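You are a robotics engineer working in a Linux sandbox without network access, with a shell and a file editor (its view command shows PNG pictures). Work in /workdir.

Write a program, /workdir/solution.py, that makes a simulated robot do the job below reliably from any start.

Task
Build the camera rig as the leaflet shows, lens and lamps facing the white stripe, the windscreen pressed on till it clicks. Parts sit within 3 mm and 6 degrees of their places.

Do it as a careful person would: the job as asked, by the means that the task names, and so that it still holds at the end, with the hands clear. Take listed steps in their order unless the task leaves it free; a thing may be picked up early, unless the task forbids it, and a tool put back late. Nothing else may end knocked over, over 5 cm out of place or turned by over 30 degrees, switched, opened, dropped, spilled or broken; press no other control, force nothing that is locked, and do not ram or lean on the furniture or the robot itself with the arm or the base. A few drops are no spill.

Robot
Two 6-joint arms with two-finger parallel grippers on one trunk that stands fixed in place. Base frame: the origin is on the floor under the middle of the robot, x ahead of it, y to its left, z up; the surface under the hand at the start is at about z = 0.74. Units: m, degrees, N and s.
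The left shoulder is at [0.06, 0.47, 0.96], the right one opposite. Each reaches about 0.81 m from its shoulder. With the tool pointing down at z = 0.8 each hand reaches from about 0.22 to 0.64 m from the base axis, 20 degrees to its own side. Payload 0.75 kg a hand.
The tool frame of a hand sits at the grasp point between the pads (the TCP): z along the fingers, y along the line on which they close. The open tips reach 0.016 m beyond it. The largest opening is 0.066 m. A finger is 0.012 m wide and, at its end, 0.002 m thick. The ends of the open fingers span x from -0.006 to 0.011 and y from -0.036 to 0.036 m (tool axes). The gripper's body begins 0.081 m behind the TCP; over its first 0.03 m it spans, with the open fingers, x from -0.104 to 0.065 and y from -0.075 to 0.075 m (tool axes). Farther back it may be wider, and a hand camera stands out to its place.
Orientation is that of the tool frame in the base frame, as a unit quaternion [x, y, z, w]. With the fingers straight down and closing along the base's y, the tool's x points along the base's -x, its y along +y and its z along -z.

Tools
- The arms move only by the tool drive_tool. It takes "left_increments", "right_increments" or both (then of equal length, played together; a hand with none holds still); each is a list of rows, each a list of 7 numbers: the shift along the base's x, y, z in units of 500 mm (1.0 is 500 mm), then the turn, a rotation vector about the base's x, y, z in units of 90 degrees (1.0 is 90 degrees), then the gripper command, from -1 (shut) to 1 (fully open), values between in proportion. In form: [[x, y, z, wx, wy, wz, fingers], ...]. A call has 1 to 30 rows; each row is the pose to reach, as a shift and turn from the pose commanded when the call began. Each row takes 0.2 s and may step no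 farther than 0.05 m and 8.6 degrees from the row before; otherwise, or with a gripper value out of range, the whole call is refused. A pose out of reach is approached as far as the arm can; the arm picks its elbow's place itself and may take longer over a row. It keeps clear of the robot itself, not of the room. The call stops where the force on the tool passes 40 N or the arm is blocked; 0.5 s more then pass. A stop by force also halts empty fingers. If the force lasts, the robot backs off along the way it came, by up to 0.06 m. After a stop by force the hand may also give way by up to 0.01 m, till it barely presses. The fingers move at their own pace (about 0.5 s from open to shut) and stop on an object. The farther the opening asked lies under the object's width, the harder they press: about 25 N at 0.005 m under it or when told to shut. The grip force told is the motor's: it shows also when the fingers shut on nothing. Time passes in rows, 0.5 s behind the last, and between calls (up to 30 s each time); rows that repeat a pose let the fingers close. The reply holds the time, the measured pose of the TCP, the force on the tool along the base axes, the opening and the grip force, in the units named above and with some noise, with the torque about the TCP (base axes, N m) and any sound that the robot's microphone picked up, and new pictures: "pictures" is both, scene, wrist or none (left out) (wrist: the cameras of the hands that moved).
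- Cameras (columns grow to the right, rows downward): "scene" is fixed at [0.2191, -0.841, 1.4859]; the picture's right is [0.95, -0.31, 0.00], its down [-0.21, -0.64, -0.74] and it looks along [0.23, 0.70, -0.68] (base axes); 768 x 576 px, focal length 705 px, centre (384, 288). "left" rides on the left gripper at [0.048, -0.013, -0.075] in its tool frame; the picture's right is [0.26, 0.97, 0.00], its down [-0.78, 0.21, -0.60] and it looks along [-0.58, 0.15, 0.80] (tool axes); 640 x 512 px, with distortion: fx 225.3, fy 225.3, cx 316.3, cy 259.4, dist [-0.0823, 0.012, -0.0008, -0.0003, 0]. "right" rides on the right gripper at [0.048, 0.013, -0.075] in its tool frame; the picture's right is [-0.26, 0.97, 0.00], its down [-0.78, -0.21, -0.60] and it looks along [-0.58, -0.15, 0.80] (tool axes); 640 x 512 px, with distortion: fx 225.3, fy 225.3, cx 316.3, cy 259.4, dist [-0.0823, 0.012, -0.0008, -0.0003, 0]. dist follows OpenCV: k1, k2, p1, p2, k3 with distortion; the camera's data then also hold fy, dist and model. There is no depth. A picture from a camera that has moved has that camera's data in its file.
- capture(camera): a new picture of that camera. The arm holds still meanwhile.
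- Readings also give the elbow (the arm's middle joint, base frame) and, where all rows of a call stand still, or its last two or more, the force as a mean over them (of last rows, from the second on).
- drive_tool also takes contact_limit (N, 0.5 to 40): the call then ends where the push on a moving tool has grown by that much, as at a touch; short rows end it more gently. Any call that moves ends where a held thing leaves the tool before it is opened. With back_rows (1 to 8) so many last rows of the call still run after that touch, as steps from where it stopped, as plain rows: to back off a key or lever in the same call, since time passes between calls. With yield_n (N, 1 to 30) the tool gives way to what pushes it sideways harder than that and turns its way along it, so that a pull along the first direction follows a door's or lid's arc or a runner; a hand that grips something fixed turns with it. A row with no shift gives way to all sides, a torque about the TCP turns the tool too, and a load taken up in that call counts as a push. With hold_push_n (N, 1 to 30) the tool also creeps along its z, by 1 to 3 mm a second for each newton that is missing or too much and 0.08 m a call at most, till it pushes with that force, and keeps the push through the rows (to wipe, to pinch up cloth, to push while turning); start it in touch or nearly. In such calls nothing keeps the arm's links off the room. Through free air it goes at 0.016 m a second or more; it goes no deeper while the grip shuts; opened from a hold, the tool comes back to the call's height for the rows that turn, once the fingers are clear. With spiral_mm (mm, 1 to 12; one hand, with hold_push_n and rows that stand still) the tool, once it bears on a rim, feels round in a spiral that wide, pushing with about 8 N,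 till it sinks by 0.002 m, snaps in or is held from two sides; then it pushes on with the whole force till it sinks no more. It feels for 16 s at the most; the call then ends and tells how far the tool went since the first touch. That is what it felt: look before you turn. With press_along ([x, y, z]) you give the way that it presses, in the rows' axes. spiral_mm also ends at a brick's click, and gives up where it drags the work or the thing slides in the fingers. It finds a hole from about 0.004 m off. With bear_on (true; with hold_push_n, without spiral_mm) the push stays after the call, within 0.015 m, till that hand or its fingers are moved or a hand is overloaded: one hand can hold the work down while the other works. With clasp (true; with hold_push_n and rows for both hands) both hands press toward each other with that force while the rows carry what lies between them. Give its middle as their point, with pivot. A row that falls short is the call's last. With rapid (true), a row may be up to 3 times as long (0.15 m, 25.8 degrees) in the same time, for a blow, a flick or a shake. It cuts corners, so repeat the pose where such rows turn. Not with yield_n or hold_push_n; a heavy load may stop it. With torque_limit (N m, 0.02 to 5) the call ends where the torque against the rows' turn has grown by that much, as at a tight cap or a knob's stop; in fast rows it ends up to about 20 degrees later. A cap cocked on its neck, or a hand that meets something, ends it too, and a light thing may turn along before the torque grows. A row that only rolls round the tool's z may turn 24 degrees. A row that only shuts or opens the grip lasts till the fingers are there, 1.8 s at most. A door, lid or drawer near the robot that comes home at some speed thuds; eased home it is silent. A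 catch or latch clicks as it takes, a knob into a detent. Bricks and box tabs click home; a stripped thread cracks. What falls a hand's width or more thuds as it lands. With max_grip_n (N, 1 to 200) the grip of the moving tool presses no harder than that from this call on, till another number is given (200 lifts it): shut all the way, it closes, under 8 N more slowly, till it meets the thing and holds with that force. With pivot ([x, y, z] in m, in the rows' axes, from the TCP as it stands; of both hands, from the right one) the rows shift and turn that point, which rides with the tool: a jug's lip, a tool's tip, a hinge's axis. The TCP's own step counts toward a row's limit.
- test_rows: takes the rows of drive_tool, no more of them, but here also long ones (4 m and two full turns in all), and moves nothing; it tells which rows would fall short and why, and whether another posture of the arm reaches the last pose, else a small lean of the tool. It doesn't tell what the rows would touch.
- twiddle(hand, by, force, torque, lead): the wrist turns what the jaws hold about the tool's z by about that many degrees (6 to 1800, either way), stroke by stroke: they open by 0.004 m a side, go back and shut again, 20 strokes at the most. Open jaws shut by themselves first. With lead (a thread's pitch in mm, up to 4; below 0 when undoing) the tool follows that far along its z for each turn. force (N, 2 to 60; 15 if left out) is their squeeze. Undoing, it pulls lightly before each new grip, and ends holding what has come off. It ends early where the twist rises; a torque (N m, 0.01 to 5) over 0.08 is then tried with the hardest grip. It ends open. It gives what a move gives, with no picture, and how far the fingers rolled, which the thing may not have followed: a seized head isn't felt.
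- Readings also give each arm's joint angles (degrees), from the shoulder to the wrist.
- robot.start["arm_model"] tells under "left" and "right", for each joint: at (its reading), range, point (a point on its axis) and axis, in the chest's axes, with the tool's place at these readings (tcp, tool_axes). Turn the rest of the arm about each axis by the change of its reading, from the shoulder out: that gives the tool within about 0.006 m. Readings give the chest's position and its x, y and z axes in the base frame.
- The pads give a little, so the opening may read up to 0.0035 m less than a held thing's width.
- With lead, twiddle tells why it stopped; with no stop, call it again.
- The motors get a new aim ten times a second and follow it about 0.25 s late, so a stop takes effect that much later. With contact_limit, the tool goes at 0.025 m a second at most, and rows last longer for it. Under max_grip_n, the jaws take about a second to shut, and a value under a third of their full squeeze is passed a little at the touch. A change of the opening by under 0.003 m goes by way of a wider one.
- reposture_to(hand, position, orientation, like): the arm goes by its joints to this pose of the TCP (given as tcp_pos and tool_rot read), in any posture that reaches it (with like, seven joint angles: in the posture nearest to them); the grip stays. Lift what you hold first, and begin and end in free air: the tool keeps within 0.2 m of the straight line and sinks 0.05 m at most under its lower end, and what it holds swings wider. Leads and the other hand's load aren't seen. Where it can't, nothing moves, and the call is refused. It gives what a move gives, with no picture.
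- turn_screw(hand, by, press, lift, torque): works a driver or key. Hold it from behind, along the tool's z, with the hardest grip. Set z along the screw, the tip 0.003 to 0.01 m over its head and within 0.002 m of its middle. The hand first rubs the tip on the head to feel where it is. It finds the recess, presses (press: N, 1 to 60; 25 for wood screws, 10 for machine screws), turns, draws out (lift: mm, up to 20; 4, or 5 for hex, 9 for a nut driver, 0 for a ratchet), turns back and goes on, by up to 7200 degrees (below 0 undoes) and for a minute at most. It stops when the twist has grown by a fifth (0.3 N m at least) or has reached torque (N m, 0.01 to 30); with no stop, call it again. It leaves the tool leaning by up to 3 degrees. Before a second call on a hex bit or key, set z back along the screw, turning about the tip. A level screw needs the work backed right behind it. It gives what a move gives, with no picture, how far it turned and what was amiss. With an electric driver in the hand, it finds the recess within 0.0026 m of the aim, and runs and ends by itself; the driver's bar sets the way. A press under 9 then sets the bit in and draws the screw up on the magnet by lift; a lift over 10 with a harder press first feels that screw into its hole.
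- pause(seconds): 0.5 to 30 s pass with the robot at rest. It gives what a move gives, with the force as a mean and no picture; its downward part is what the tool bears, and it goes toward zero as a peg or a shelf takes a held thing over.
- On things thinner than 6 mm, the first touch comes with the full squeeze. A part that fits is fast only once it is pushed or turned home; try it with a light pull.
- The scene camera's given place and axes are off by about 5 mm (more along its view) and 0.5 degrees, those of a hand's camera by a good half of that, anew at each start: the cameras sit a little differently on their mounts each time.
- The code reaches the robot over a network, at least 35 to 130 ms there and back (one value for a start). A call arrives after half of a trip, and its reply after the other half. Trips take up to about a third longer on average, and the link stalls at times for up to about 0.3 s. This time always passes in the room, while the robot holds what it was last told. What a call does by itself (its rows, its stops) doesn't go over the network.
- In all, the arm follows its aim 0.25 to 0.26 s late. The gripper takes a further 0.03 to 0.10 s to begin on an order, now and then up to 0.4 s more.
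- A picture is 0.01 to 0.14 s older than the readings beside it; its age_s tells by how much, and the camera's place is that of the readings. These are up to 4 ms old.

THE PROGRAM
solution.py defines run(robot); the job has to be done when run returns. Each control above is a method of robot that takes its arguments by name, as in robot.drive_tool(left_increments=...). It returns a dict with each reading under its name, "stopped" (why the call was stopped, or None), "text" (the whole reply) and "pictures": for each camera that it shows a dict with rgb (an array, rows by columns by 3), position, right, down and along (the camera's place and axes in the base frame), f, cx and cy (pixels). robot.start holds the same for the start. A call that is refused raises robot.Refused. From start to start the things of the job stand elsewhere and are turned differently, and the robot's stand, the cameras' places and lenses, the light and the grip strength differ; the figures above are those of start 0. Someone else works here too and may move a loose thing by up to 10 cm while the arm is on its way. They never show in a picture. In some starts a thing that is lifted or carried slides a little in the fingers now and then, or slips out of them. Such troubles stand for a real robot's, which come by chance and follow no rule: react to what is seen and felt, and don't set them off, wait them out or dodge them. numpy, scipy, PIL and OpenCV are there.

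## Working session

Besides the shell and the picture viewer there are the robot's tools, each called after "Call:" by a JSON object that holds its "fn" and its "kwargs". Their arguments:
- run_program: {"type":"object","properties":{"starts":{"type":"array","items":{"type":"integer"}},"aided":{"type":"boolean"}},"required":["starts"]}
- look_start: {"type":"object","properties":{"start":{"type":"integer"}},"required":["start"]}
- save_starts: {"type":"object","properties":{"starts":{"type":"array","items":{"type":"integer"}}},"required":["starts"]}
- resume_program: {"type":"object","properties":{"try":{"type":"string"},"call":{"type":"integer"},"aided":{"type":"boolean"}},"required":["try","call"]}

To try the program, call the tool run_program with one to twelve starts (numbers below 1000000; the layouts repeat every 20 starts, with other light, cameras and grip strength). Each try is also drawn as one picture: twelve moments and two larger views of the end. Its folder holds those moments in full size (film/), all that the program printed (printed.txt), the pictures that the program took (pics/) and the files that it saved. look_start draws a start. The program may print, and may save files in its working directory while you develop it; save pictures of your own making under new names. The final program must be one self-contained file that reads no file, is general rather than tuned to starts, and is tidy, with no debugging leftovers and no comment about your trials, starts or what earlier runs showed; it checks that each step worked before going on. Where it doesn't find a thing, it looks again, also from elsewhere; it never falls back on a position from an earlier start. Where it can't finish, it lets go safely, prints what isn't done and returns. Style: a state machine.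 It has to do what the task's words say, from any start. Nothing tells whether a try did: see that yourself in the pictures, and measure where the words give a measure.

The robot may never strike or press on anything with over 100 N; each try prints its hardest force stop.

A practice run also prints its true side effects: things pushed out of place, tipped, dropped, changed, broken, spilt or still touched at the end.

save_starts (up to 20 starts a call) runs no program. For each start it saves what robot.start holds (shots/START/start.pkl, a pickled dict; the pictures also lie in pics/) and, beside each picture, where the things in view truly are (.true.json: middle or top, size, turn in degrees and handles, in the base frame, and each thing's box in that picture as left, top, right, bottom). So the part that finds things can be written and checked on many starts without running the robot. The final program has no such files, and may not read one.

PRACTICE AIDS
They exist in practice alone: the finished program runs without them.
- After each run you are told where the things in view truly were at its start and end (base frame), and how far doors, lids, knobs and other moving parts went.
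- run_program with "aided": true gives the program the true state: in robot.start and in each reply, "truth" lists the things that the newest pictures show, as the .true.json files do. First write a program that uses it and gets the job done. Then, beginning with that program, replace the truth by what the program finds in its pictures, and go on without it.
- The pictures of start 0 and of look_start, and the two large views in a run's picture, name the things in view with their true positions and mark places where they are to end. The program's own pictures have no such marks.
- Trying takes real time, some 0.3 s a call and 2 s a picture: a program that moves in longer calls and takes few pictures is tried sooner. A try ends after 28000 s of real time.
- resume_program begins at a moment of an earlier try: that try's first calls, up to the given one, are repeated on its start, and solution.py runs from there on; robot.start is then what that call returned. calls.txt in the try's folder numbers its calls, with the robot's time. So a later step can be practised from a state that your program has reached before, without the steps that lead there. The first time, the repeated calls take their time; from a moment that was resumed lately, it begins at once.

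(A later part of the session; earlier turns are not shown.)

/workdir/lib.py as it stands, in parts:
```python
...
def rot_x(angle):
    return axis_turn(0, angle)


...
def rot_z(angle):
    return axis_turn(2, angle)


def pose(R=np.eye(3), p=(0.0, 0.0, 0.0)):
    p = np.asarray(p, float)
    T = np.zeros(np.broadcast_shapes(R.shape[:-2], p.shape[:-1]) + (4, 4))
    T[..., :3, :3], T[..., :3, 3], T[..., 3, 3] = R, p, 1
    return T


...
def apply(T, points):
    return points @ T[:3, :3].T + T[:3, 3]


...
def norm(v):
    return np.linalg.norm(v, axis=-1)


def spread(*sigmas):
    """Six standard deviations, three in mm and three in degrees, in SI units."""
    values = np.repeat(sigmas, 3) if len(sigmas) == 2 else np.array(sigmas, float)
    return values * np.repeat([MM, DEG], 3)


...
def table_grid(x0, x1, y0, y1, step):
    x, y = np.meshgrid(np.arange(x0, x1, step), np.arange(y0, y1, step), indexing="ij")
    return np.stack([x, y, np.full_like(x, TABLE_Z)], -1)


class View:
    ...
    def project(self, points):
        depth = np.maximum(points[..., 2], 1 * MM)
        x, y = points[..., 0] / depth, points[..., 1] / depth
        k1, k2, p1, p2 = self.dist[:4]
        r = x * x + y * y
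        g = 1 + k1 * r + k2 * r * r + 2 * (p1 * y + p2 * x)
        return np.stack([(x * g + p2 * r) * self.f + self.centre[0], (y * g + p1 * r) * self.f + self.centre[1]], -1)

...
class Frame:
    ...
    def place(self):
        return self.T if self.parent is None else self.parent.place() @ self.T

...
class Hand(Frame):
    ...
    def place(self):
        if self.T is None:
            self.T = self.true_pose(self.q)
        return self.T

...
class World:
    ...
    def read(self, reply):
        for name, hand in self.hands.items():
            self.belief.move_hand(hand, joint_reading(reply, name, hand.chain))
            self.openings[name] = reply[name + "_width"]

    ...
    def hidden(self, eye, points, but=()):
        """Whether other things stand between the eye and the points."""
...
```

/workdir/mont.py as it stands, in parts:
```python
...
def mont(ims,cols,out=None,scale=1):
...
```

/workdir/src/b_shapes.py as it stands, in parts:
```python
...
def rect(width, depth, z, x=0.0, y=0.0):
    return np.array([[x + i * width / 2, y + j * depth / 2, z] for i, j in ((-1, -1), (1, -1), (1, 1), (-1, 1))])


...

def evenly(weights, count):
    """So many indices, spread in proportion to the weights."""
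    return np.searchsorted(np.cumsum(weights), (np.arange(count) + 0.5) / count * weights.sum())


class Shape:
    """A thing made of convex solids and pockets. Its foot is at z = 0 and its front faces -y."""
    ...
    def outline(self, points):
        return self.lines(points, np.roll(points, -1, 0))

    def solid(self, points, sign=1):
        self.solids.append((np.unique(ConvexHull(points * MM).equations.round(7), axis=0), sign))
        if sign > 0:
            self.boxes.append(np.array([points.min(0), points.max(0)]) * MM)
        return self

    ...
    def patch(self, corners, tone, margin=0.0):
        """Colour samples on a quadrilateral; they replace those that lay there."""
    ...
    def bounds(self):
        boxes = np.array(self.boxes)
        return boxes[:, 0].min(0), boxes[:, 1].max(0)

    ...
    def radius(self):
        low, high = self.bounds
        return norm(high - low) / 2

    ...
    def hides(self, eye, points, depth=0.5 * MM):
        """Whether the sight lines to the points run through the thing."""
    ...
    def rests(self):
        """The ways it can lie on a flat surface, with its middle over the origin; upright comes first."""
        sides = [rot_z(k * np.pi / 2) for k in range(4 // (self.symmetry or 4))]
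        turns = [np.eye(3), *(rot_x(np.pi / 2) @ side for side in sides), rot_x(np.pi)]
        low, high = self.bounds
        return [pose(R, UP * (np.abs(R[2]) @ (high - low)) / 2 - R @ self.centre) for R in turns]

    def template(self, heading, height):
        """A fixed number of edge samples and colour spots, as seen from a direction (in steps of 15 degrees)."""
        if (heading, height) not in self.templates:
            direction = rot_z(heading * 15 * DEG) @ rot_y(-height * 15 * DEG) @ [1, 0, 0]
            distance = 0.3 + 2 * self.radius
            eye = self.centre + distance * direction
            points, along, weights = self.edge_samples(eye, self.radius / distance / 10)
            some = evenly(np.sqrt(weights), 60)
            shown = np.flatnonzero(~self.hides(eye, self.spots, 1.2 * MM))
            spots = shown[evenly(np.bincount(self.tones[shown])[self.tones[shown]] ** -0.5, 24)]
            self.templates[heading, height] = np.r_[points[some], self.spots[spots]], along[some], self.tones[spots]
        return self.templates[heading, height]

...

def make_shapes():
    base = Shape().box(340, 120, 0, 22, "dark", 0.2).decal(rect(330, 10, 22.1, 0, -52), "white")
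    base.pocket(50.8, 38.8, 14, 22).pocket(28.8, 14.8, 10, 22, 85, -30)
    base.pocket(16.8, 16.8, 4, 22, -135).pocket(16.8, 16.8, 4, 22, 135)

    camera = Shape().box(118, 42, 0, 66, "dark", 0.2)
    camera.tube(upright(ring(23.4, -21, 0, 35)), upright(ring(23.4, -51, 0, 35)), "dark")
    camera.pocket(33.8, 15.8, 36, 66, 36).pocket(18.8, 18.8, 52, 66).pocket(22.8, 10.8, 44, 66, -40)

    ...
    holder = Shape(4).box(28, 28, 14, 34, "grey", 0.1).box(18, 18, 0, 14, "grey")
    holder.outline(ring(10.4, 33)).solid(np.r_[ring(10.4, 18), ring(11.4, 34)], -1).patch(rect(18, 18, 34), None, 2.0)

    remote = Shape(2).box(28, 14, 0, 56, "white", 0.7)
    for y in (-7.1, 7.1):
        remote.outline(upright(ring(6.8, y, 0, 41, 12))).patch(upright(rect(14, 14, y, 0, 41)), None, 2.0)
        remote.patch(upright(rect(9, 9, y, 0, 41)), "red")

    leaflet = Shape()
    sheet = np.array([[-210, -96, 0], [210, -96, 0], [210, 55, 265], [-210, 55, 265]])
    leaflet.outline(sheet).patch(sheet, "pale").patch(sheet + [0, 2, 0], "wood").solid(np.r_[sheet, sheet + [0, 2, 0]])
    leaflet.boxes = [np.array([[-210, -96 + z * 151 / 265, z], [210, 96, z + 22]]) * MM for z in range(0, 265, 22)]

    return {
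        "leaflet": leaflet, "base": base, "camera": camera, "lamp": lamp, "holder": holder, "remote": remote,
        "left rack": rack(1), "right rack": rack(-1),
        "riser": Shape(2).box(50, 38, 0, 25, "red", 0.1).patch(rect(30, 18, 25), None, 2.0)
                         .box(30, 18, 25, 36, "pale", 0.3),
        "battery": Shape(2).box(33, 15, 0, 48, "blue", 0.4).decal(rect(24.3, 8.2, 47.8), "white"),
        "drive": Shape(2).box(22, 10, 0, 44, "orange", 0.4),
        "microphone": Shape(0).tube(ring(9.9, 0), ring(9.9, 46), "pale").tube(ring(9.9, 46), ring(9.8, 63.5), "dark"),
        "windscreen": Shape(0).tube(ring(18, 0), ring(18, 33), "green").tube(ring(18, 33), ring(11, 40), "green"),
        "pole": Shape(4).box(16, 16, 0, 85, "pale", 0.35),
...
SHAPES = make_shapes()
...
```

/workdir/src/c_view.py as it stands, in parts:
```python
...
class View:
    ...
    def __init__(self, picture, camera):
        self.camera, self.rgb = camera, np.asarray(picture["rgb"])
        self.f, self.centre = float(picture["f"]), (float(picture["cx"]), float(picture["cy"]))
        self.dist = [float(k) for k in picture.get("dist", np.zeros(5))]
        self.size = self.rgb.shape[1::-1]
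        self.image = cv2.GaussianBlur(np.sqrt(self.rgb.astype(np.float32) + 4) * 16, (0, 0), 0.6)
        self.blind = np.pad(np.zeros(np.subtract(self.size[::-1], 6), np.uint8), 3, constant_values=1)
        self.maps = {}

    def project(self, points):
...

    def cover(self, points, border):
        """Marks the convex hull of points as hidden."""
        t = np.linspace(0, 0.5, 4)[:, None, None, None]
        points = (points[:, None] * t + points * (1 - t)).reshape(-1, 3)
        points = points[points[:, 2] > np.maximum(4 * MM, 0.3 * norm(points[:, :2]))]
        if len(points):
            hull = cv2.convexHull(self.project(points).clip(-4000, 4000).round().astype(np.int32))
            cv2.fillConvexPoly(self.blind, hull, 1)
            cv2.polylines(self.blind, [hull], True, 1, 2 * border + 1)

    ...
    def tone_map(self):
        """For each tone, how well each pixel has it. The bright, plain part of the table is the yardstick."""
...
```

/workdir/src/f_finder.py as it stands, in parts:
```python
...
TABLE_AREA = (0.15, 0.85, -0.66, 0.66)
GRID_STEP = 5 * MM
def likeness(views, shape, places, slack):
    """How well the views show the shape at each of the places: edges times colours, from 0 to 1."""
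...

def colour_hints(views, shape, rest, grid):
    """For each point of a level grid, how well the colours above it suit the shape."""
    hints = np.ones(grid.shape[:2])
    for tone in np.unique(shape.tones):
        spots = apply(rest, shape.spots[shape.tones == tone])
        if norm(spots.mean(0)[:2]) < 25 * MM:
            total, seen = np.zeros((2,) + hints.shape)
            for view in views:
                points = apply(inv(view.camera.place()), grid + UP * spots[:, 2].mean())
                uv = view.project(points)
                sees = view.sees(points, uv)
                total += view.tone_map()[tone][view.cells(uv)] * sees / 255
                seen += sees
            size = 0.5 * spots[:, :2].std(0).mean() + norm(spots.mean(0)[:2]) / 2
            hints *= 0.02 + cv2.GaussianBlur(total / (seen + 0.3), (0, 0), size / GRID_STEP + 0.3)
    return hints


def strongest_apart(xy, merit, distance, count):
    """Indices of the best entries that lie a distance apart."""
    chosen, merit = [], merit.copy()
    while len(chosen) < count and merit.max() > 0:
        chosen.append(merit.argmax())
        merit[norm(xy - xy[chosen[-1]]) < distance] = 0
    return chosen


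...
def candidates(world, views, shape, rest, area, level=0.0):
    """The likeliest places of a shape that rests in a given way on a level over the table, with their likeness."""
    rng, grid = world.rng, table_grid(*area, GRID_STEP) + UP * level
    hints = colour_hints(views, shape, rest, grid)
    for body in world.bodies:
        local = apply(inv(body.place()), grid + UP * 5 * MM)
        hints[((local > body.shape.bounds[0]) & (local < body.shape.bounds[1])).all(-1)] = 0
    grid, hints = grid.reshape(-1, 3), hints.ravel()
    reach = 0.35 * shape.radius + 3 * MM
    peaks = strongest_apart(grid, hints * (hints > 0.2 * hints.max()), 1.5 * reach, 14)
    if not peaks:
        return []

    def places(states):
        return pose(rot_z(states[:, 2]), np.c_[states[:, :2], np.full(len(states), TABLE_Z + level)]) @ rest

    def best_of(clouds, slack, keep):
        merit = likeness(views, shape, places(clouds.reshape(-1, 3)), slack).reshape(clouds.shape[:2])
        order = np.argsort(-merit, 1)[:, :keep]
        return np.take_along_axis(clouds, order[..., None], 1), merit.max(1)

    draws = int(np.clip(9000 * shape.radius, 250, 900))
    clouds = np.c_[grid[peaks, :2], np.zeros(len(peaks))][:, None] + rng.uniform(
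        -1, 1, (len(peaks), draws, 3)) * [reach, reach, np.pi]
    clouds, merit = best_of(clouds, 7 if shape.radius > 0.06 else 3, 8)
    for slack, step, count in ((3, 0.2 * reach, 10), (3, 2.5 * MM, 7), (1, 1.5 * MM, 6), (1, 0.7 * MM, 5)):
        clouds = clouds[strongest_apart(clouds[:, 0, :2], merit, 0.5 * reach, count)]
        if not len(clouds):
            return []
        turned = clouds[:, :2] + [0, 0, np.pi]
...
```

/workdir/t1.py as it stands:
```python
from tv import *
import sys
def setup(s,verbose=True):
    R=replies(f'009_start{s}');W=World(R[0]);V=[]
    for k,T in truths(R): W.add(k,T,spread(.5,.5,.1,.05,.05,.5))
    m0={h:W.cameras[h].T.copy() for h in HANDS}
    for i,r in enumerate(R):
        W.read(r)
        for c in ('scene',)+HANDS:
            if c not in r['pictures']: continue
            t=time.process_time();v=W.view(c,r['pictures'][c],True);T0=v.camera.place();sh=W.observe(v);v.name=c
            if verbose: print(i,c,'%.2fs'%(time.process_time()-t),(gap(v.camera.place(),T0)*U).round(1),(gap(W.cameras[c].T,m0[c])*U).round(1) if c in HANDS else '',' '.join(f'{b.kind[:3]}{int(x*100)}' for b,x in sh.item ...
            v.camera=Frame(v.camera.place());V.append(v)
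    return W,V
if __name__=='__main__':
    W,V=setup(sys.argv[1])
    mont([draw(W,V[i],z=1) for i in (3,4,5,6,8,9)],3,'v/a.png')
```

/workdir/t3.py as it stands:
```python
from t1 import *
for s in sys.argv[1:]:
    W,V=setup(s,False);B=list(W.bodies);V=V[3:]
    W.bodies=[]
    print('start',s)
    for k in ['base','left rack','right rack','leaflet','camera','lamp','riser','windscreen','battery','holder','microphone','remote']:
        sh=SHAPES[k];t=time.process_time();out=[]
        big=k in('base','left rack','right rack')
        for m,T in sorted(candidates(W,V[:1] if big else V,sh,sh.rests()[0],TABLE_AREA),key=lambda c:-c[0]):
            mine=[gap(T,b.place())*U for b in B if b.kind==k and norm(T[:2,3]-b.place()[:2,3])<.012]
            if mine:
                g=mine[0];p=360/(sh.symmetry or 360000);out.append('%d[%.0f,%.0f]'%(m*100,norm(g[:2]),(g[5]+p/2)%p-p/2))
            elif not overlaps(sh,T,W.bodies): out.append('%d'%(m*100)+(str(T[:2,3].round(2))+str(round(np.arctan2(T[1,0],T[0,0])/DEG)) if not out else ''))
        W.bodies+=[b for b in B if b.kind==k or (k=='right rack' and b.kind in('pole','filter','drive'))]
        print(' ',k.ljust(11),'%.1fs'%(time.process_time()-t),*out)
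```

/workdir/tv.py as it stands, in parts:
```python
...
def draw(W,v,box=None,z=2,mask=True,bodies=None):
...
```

```bash
cd /workdir && python - <<'EOF'
s=open('src/b_shapes.py').read()
s=s.replace('''            shown = np.flatnonzero(~self.hides(eye, self.spots, 1.2 * MM))
            spots = shown[evenly(np.bincount(self.tones[shown])[self.tones[shown]] ** -0.5, 24)]
''','''            shown = ~self.hides(eye, self.spots, 1.2 * MM) + 1e-9
            spots = evenly(shown / np.sqrt(np.bincount(self.tones, shown)[self.tones]), 24)
''')
s=s.replace('solid(np.r_[sheet, sheet + [0, 2, 0]])','solid(np.r_[sheet, sheet + [0, 2, 0]] * 0.96 + 0.04 * sheet.mean(0))')
open('src/b_shapes.py','w').write(s)
EOF
cat > t4.py <<'EOF'
from t1 import *
ims=[]
for s,c,yaw in ((21,(.75,.011),-83),(25,(.736,-.005),-82)):
    W,V=setup(s,False);T=pose(rot_z(yaw*DEG),[*c,.74]);b=W.add('leaflet',T,spread(1,1,.1,.1,.1,.5))
    for v in (V[3],V[-2],V[-1]):
        X,S=np.meshgrid(np.arange(-240,240,.75),np.arange(330,-30,-.75));P=np.stack([X,-96+S*151/305,S*265/305],-1)*MM
        uv=v.project(apply(inv(v.camera.place())@T,P)).astype(np.float32);im=cv2.remap(v.rgb[...,::-1],uv,None,cv2.INTER_CUBIC)
        for x in range(-200,201,50): im[::6,int((x+240)/.75)]=(0,0,255)
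        for y in range(0,301,50): im[int((330-y)/.75),::6]=(0,0,255)
        ims.append(im)
mont(ims,3,'v/a.png')
EOF
python t4.py
```

```text
(no output)
```

View /workdir/v/a.png

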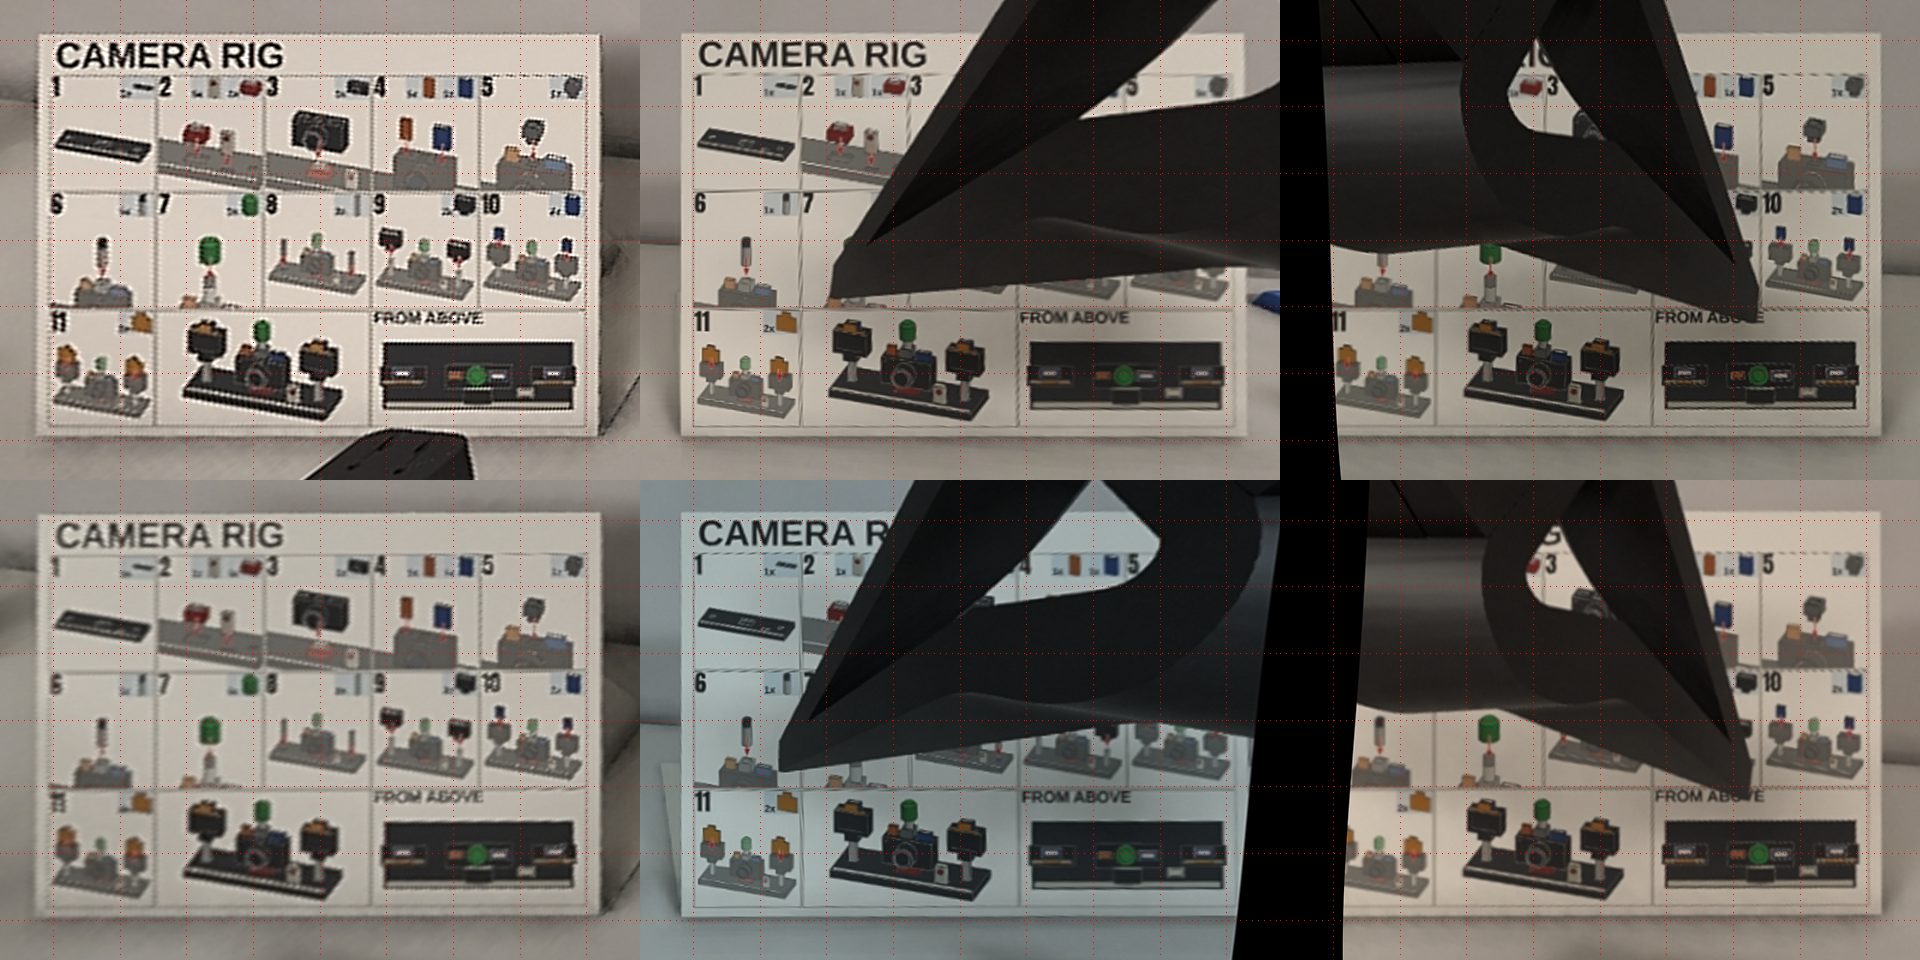

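```bash
cd /workdir && python - <<'EOF'
s=open('src/b_shapes.py').read()
i=s.index('    leaflet = Shape()');j=s.index('    return {\n        "leaflet"')
s=s[:i]+'''    sheet, drawing = on_leaflet(rect(420, 300, 0, 0, 154.5)), on_leaflet(rect(143, 50, 0, 118.5, 48))
    leaflet = Shape().outline(sheet).outline(drawing).solid(on_leaflet(np.r_[rect(410, 290, 0, 0, 154.5),
                                                                             rect(410, 290, -2, 0, 154.5)]))
    leaflet.boxes = [np.array([[-210, z * 0.57 - 96, z], [210, 96, z + 22]]) * MM for z in range(0, 265, 22)]
    plan = Shape().outline(drawing).patch(drawing, "dark").patch(on_leaflet(rect(143, 8, 0, 118.5, 16)), "white")
    plan.patch(on_leaflet(rect(143, 8, 0, 118.5, 80)), "white").boxes.append(drawing[::2] * MM)

'''+s[j:]
s=s.replace('"leaflet": leaflet, ','"leaflet": leaflet, "plan": plan, ')
s=s.replace('''def make_shapes():''','''def on_leaflet(points):
    """A flat outline laid on the leaning leaflet."""
    return points @ rot_x(60.3 * DEG).T - [0, 96, 0]


def make_shapes():''')
s=s.replace('''        low, high = self.bounds
        return [pose(R, UP * (np.abs(R[2]) @ (high - low)) / 2 - R @ self.centre) for R in turns]''','''        size = self.bounds[1] - self.bounds[0] * [1, 1, 0]
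        return [pose(R, UP * (np.abs(R[2]) @ size) / 2 - R @ (self.bounds[1] - size / 2)) for R in turns]''')
open('src/b_shapes.py','w').write(s)
EOF
sed -i "s/'leaflet'/'plan'/" t3.py; export OMP_NUM_THREADS=1 OPENBLAS_NUM_THREADS=1; python t3.py 23 21 25
```

```text
start 23
  base        0.9s 58[1,0] 13 12 12 12
  left rack   0.6s 42[1,-0] 30 23 15
  right rack  0.6s 43[1,-1] 19
  plan        2.7s 58[0.69 0.01]-93 41 28 22 20
  camera      1.7s 61[1,-0] 20 19 19 17
  lamp        1.2s 47[0,0] 18 12
  riser       0.8s 50[1,1] 20 8 8
  windscreen  0.7s 60[1,0] 10 3
  battery     1.0s 67[1,1] 65[0,1] 61[0,0] 21 20
  holder      0.5s 12[ 0.17 -0.12]-85 12 12 10 9
  microphone  1.1s 58[1,-0] 15 14 12
  remote      1.0s 44[1,-2] 15 13 11 10
start 21
  base        0.4s 22[ 0.18 -0.4 ]87 20 17 16 13
  left rack   0.4s 40[0,-1] 17 15 15 13
  right rack  0.4s 23[6,5] 17
  plan        2.3s 65[0.75 0.01]-83 23 20 19 17
  camera      1.4s 60[1,-0] 23 13 10
  lamp        0.7s 55[1,-0] 16 15 12 11
  riser       0.3s 44[1,0] 20[8,88] 15 7
  windscreen  0.4s 65[0,0] 4
  battery     0.5s 68[1,1] 65[0,-1] 60[0,-0] 25 21
  holder      0.6s 45[0,1] 17
  microphone  0.6s 56[0,-0] 17 17 14 13
  remote      0.5s 48[0,-2] 29 28 20
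start 25
  base        0.4s 16[ 0.17 -0.29]-89 14 12 11 9
  left rack   0.1s 30[ 0.3  -0.29]91 14 13 10 9
  right rack  0.1s 34[9,-1] 16 10 5 1
  plan        2.0s 56[ 0.74 -0.01]-83 55 24 19 19
  camera      0.9s 54[0,-0] 19 16 16 13
  lamp        0.8s 51[1,-0] 49[0,0] 21 18 14
  riser       0.6s 52[1,-0] 21[8,-2] 19
  windscreen  0.3s 63[0,0] 4
  battery     0.5s 73[0,2] 69[0,-1] 22 17
  holder      0.5s 56[0,-0]
  microphone  0.6s 53[0,-0] 17 15 15 13
  remote      0.6s 45[0,-1] 28 18 16
```

```bash
cd /workdir && python - <<'EOF'
s=open('src/f_finder.py').read()
i=s.index('def colour_hints');j=s.index('def strongest_apart')
s=s[:i]+'''def tone_grid(views, tone, grid):
    """How well the views agree that the points of a grid have a tone, where no known thing explains it."""
    total, seen = np.zeros((2,) + grid.shape[:2], np.float32)
    for view in views:
        points = apply(inv(view.camera.place()), grid).astype(np.float32)
        uv = view.project(points)
        cells = view.cells(uv)
        sees = view.sees(points, uv) & (view.explained[cells] == 0)
        total += view.tone_map()[tone][cells] * sees / 255
        seen += sees
    return total / (seen + 0.3)


def colour_hints(views, shape, rest, grid):
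    """For each point of a level grid, how well the colours there and around suit the shape, and at which yaw."""
    yaws = np.linspace(0, np.pi, int(np.pi * shape.radius / (12 * MM)), endpoint=False)
    hints, half = np.ones((len(yaws),) + grid.shape[:2], np.float32), int(shape.radius / GRID_STEP) + 5
    for tone in np.unique(shape.tones):
        spots = apply(rest, shape.spots[shape.tones == tone])
        if TONES[tone] in ("white", "pale") or norm(spots.mean(0)[:2]) > 15 * MM:
            continue
        agreement = tone_grid(views, tone, grid + UP * spots[:, 2].mean())
        for layer, yaw in zip(hints, yaws):
            inside = np.zeros((2 * half + 1,) * 2, np.float32)
            corners = (spots @ rot_z(yaw).T)[:, 1::-1] / GRID_STEP + half
            cv2.fillConvexPoly(inside, cv2.convexHull(corners.round().astype(np.int32)), 1)
            around = cv2.dilate(inside, np.ones((9, 9))) - cv2.dilate(inside, np.ones((5, 5)))
            layer *= cv2.filter2D(agreement, -1, inside / inside.sum() - 0.8 * around / around.sum()).clip(0.01)
    return hints.max(0), yaws[hints.argmax(0)]


'''+s[j:]
i=s.index('    hints = colour_hints(');j=s.index('    def places(')
s=s[:i]+'''    hints, yaws = (field.ravel() for field in colour_hints(views, shape, rest, grid))
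    grid, reach = grid.reshape(-1, 3), 0.1 * shape.radius + 8 * MM
    peaks = strongest_apart(grid, hints * (hints > 0.15 * hints.max()), 1.7 * reach, 16)

'''+s[j:]
i=s.index('    draws = int(np.clip(9000');
s=s[:i]+'''    clouds = np.c_[grid[peaks, :2], yaws[peaks]][:, None] + rng.uniform(-1, 1, (len(peaks), 400, 3)) * [
        reach, reach, min(np.pi / 2, 2e-3 / shape.radius ** 2 + 0.05)]
    clouds[:, ::2, 2] += np.pi
    clouds, merit = best_of(clouds, 7 if shape.radius > 0.1 else 3, 8)
    for slack, step, count in ((3, 0.3 * reach, 10), (3, 2 * MM, 7), (1, 1.5 * MM, 6), (1, 0.7 * MM, 5)):
        clouds = clouds[strongest_apart(clouds[:, 0, :2], merit + 1e-6, reach, count)]
        seeds = np.concatenate([clouds, clouds[:, :2] + [0, 0, np.pi]], 1)
        scatter = rng.normal(size=(len(clouds), 100, 3)) * [step, step, 1.5 * step / shape.radius]
        clouds, merit = best_of(np.concatenate([seeds, np.repeat(seeds, 10, 1) + scatter], 1), slack, 8)
    return list(zip(merit, places(clouds[:, 0])))


def mark_explained(views, bodies):
    for view in views:
        view.explained = np.zeros_like(view.blind)
        for body in bodies:
            T = inv(view.camera.place()) @ body.place()
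            for box in body.shape.boxes if body.kind != "leaflet" else ():
                view.cover(apply(T, np.array(list(itertools.product(*box.T)))), 1, view.explained)
'''
open('src/f_finder.py','w').write(s)
s=open('src/c_view.py').read()
s=s.replace('''    def cover(self, points, border):
        """Marks the convex hull of points as hidden."""
''','''    def cover(self, points, border, mask=None):
        """Marks the convex hull of points as blind, or in another mask."""
        mask = self.blind if mask is None else mask
''').replace('cv2.fillConvexPoly(self.blind, hull, 1)','cv2.fillConvexPoly(mask, hull, 1)').replace('cv2.polylines(self.blind,','cv2.polylines(mask,')
s=s.replace('''        self.maps = {}
''','''        self.explained, self.maps = np.zeros_like(self.blind), {}
''')
open('src/c_view.py','w').write(s)
s=open('t3.py').read()
s=s.replace("big=k in","mark_explained(V,W.bodies);big=k in")
open('t3.py','w').write(s)
EOF
export OMP_NUM_THREADS=1 OPENBLAS_NUM_THREADS=1; (python t3.py 23 21 25 20 27 > /tmp/a.txt &  sleep 1; python t3.py 29 31 33 36 38 > /tmp/b.txt; wait); cat /tmp/a.txt /tmp/b.txt | awk '/start/{printf "\n%s:",$2;next}{k=($2=="rack")?1:0; printf " %s",substr($1,1,3); for(i=3+k;i<=NF&&i<=4+k+($1=="battery")*2+($1=="lamp")+($1=="plan")*2;i++)printf " %s",$i; printf " |"}'
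```

```text
23: bas 59[1,0] 21 | lef 44[2,-1] 34 | rig 44[1,-0] 19 | pla 68[ 0.69 -0. ]-93 | cam 35[0,179] 19[3,-6] | lam 54[0,-1] 19 16 | ris 51[1,1] 20 | win 60[0,0] 3 | bat 67[0,-0] 66[0,-0] 62[0,-2] 20 | hol 52[0,-1] 12 | mic 58[0,0] 17 | rem 44[1,-2] 26 |
21: bas 20[0.18 0.37]89 | lef 40[1,-1] 22 | rig 23[6,6] 22 | pla 70[0.75 0.01]-82 38 35 | cam 50[1,1] 32[5,-179] | lam 65[0,2] 21 20 | ris 45[1,1] 15 | win 66[0,-0] 4 | bat 68[0,2] 66[0,-1] 59[0,1] 25 | hol 43[0,2] 19 | mic 58[0,0] 18 | rem 48[1,-4] 28 |
25: bas 20[ 0.17 | lef 34[ 0.29 | rig 34[9,-1] 24 | pla 68[ 0.74 -0.01]-82 20 | cam 31[0,179] 17 | lam 51[0,-0] 48[0,-0] 23 | ris 53[1,-1] 25 | win 64[0,0] 4 | bat 74[1,2] 68[0,1] 44[1,-0] 22 | hol 57[1,-0] 23 | mic 53[1,0] 16 | rem 44[0,-1] 26 |
20: bas 44[3,1] 17 | lef 33[ 0.37 | rig 48[0,-0] 18 | pla 66[ 0.84 -0.03]-89 26 | cam 61[0,1] 12 | lam 62[0,-0] 16 10 | ris 46[0,-0] 9 | win 62[0,0] 5 | bat 65[1,1] 61[0,0] 58[0,2] 15 | hol 49[1,-4] 14 | mic 63[0,0] 18 | rem 47[0,1] 16 |
27: bas 21[0.19 0.32]91 | lef 30[0.29 0.38]7 | rig 6[ 0.54 | pla 62[0.78 0.1 ]-92 30 | cam 33[1,179] 23 | lam 60[1,2] 58[1,1] 20 | ris 48[1,-0] 16 | win 62[0,0] 3 | bat 69[0,2] 68[0,-0] 65[0,-2] 29 | hol 41[1,-3] 17 | mic 56[0,0] 19 | rem 51[0,0] 16 |
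29: bas 54[0,-1] 17 | lef 43[ 0.37 | rig 62[1,-0] 20 | pla 63[ 0.78 -0.06]-81 28 | cam 32[0,-180] 16 | lam 68[0,-0] 28[5,5] 19 | ris 53[0,-2] 11 | win 69[0,0] 4 | bat 71[0,0] 70[0,2] 55[1,0] 26 | hol 51[1,-0] 19 | mic 53[0,-0] 20 | rem 36[0,3] 22 |
31: bas 27[ 0.14 | lef 10[0.28 0.68]-171 | rig 12[0.26 0.66]1 | pla 70[ 0.76 -0.07]-93 26 | cam 31[1,179] 23 | lam 54[1,0] 53[1,-0] 24 | ris 54[1,-2] 19 | win 68[0,0] 4 | bat 70[1,2] 68[0,2] 62[0,1] 21 | hol 33[0,-0] 27 | mic 55[0,0] 19 | rem 43[0,1] 13 |
33: bas 17[0.2 0.35]103 | lef 42[2,0] 41 | rig 51[1,0] 27 | pla 52[0.75 0.03]-88 27 18 | cam 52[1,-0] 30[1,-180] | lam 52[1,0] 16 14 | ris 52[1,-0] 7 | win 69[0,0] 5 | bat 68[1,1] 64[1,-1] 51[1,-2] 25 | hol 33[0,1] 17 | mic 54[1,-0] 22 | rem 44[0,-1] 18 |
36: bas 54[1,0] 19 | lef 35[ 0.35 | rig 50[0,0] 21 | pla 64[0.76 0.03]-83 26 25 | cam 62[1,0] 31[1,-180] | lam 52[0,1] 14 13 | ris 48[1,1] 19[12,-0] | win 62[0,-0] 5 | bat 74[0,1] 70[1,-1] 65[0,-2] 21 | hol 55[0,2] 16 | mic 62[0,-0] 20 | rem 38[1,-5] 28 |
38: bas 38[2,-1] 22 | lef 40[ 0.36 | rig 59[0,-0] 24 | pla 68[ 0.79 -0.03]-78 37 | cam 36[0,180] 22[8,90] | lam 63[1,1] 39 28 | ris 50[0,1] 18 | win 62[0,0] 7 | bat 71[0,-2] 65[1,-1] 29 23 | hol 13[0.16 0.11]-94 | mic 54[0,0] 20 | rem 40[1,2] 14 |
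```

```bash
cd /workdir && cat > t5.py <<'EOF'
from t1 import *
ims=[]
for s in (21,25,27,31,33,20):
    W,V=setup(s,False);v=V[3];im=draw(W,v,z=1);t=v.tone_map();ims+=[im,np.stack([t[TONES.index(k)] for k in('dark','white','wood')],-1)]
mont(ims,4,'v/a.png',.62)
EOF
python t5.py
```

```text
(no output)
```

View /workdir/v/a.png

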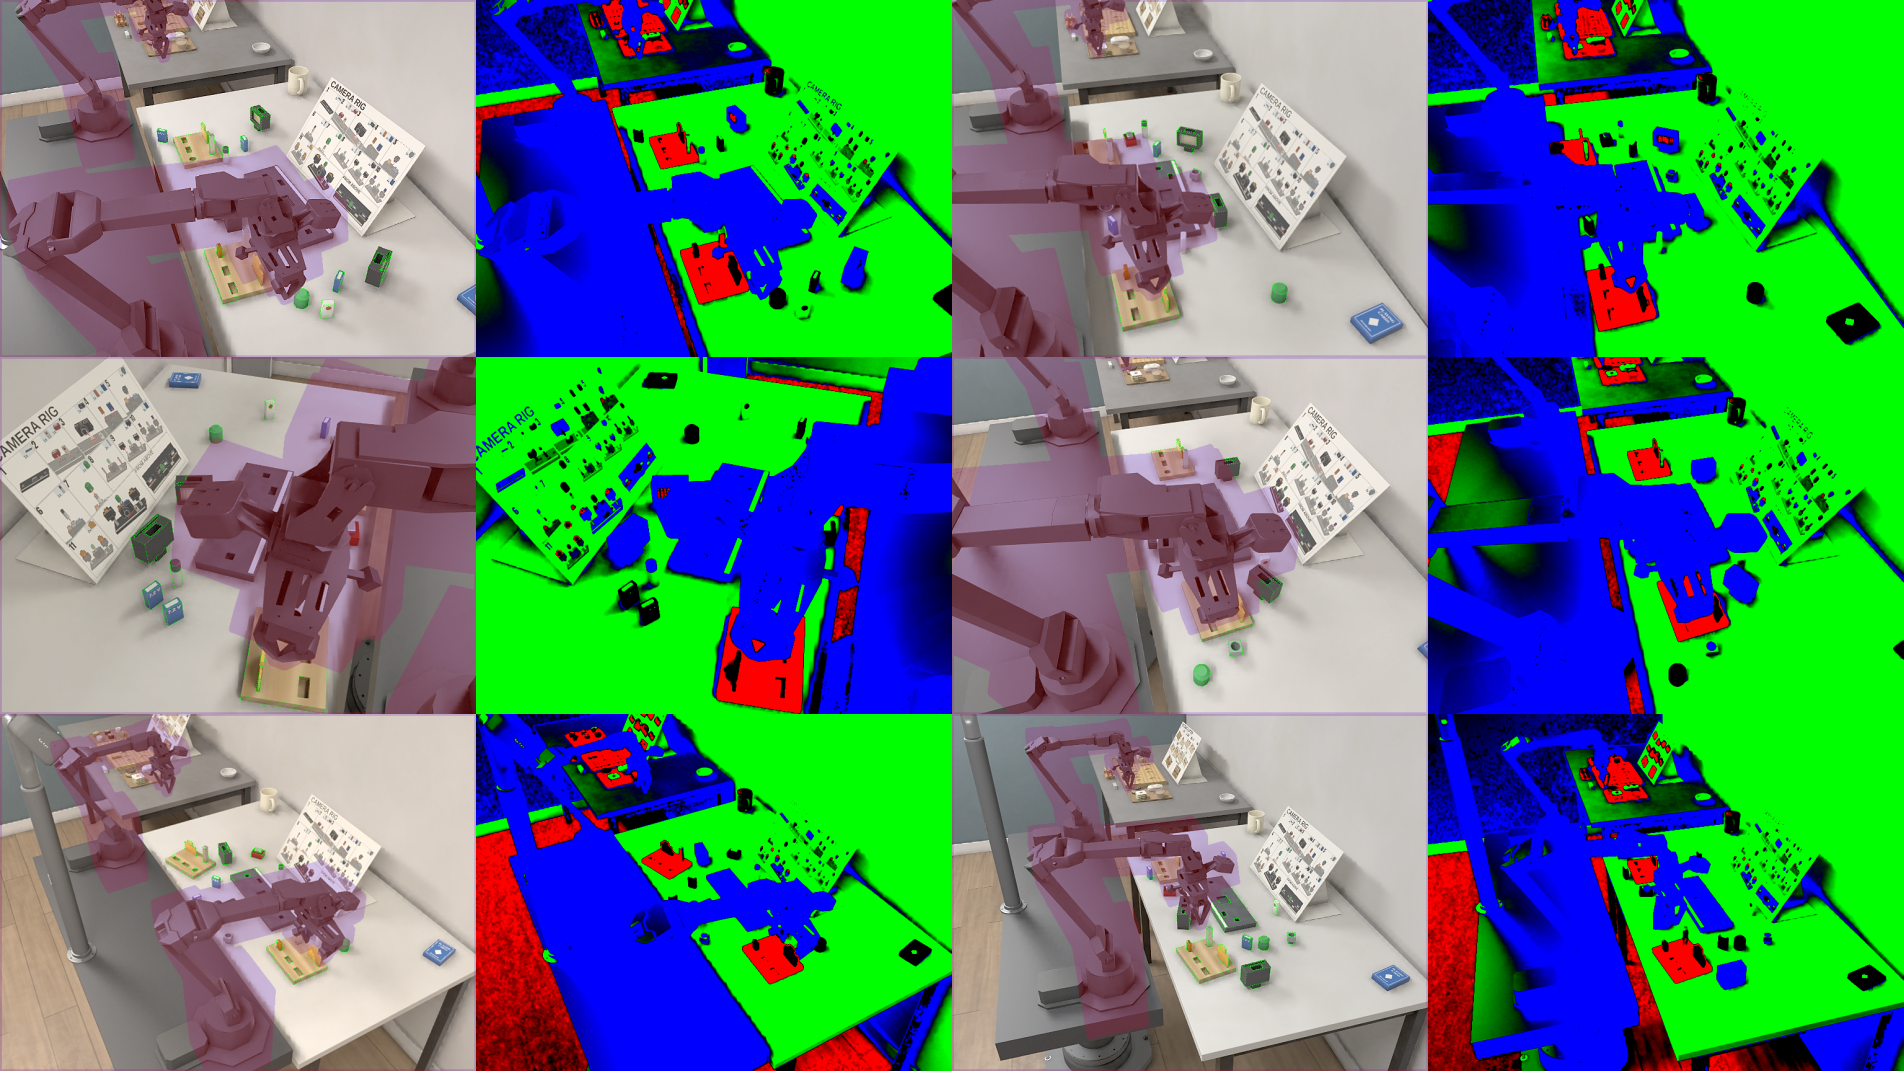

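```bash
cd /workdir && python - <<'EOF'
s=open('src/b_shapes.py').read()
s=s.replace('''        size = self.bounds[1] - self.bounds[0] * [1, 1, 0]
        return [pose(R, UP * (np.abs(R[2]) @ size) / 2 - R @ (self.bounds[1] - size / 2)) for R in turns]''','''        corners = box_corners(np.array(self.bounds) * [[1, 1, 0], [1, 1, 1]])
        return [pose(R, -np.r_[(R @ self.boxes[0].mean(0))[:2], (corners @ R[2]).min()]) for R in turns]''')
s=s.replace('''def evenly(''','''def box_corners(box):
    return np.array(list(itertools.product(*box.T)))


def evenly(''')
open('src/b_shapes.py','w').write(s)
s=open('src/f_finder.py').read()
s=s.replace("np.array(list(itertools.product(*box.T)))","box_corners(box)")
open('src/f_finder.py','w').write(s)
EOF
cat > t6.py <<'EOF'
from t1 import *
ims=[]
for s,k in ((23,'lamp'),(21,'lamp'),(33,'lamp'),(38,'holder')):
    W,V=setup(s,False);B=list(W.bodies);order=['base','left rack','right rack','pole','filter','drive','camera','lamp','riser','windscreen','battery','holder']
    W.bodies=[b for b in B if b.kind in order[:order.index(k)]];mark_explained(V,W.bodies);sh=SHAPES[k];g=table_grid(*TABLE_AREA,GRID_STEP)
    h,y=colour_hints(V,sh,sh.rests()[0],g);im=cv2.cvtColor((h/h.max()*255).astype(np.uint8),8);im=cv2.resize(im,None,fx=3,fy=3)
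    for b in B:
        if b.kind==k:
            u=((b.place()[:2,3]-g[0,0,:2])/GRID_STEP*3+1).astype(int);cv2.circle(im,(int(u[1]),int(u[0])),16,(0,0,255))
            print(s,b.place()[:2,3],likeness(V,sh,b.place()[None],1),likeness(V,sh,b.place()[None],3),[int(100*likeness([v],sh,b.place()[None],1)[0]) for v in V])
    ims.append(im)
mont(ims,2,'v/a.png')
EOF
python t6.py
```

```text
23 [0.282 0.419] [0.553] [0.625] [51, 37, 0, 0, 58, 0, 37, 0, 47, 0, 0, 0, 0, 0]
23 [ 0.532 -0.313] [0.506] [0.619] [0, 0, 38, 44, 0, 0, 0, 32, 0, 0, 0, 47, 0, 52]
21 [0.61  0.404] [0.56] [0.69] [36, 45, 0, 36, 46, 0, 47, 0, 0, 0, 50, 0, 48, 0]
21 [ 0.641 -0.348] [0.629] [0.782] [50, 0, 0, 51, 0, 0, 0, 58, 0, 0, 0, 0, 0, 56]
33 [0.464 0.322] [0.493] [0.573] [0, 0, 0, 40, 37, 0, 29, 0, 0, 0, 51, 0, 0, 0]
33 [ 0.593 -0.112] [0.462] [0.576] [33, 0, 32, 0, 0, 0, 0, 0, 0, 45, 0, 37, 0, 40]
38 [0.25  0.001] [0.551] [0.6] [30, 51, 40, 0, 0, 0, 0, 0, 58, 51, 0, 0, 0, 0]
```

View /workdir/v/a.png

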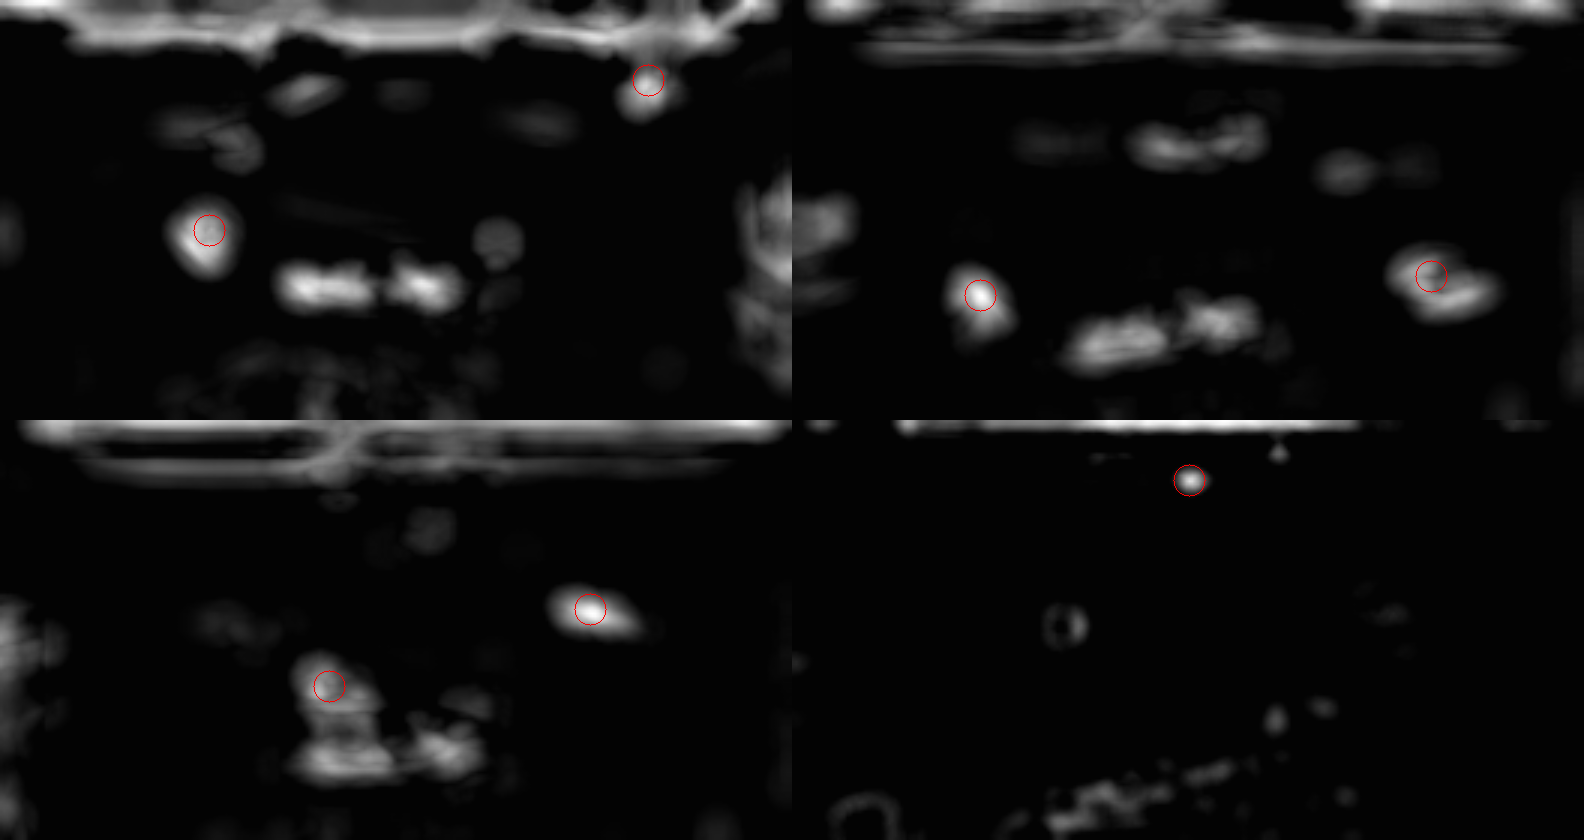

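```bash
cd /workdir && cat > t7.py <<'EOF'
from t1 import *
ims=[]
for s,ids in ((23,(3,8)),(33,(3,9)),(21,(3,8))):
    W,V=setup(s,False)
    for i in ids:
        v=V[i];im=draw(W,v,z=1,mask=False,bodies=W.bodies[:1])
        for z,col in((.833,(0,0,255)),(.80,(255,0,0))):
            r=rect(.46,1.2,z,-.06,0);P=np.concatenate([np.linspace(r[k],r[k-1],60) for k in range(4)]);P=apply(inv(v.camera.place()),P)
            for u in v.project(P[P[:,2]>.02]).clip(-9,2000): cv2.circle(im,(int(u[0]),int(u[1])),1,col,-1)
        ims.append(im)
mont(ims,3,'v/a.png',.85)
EOF
python t7.py
```

```text
(no output)
```

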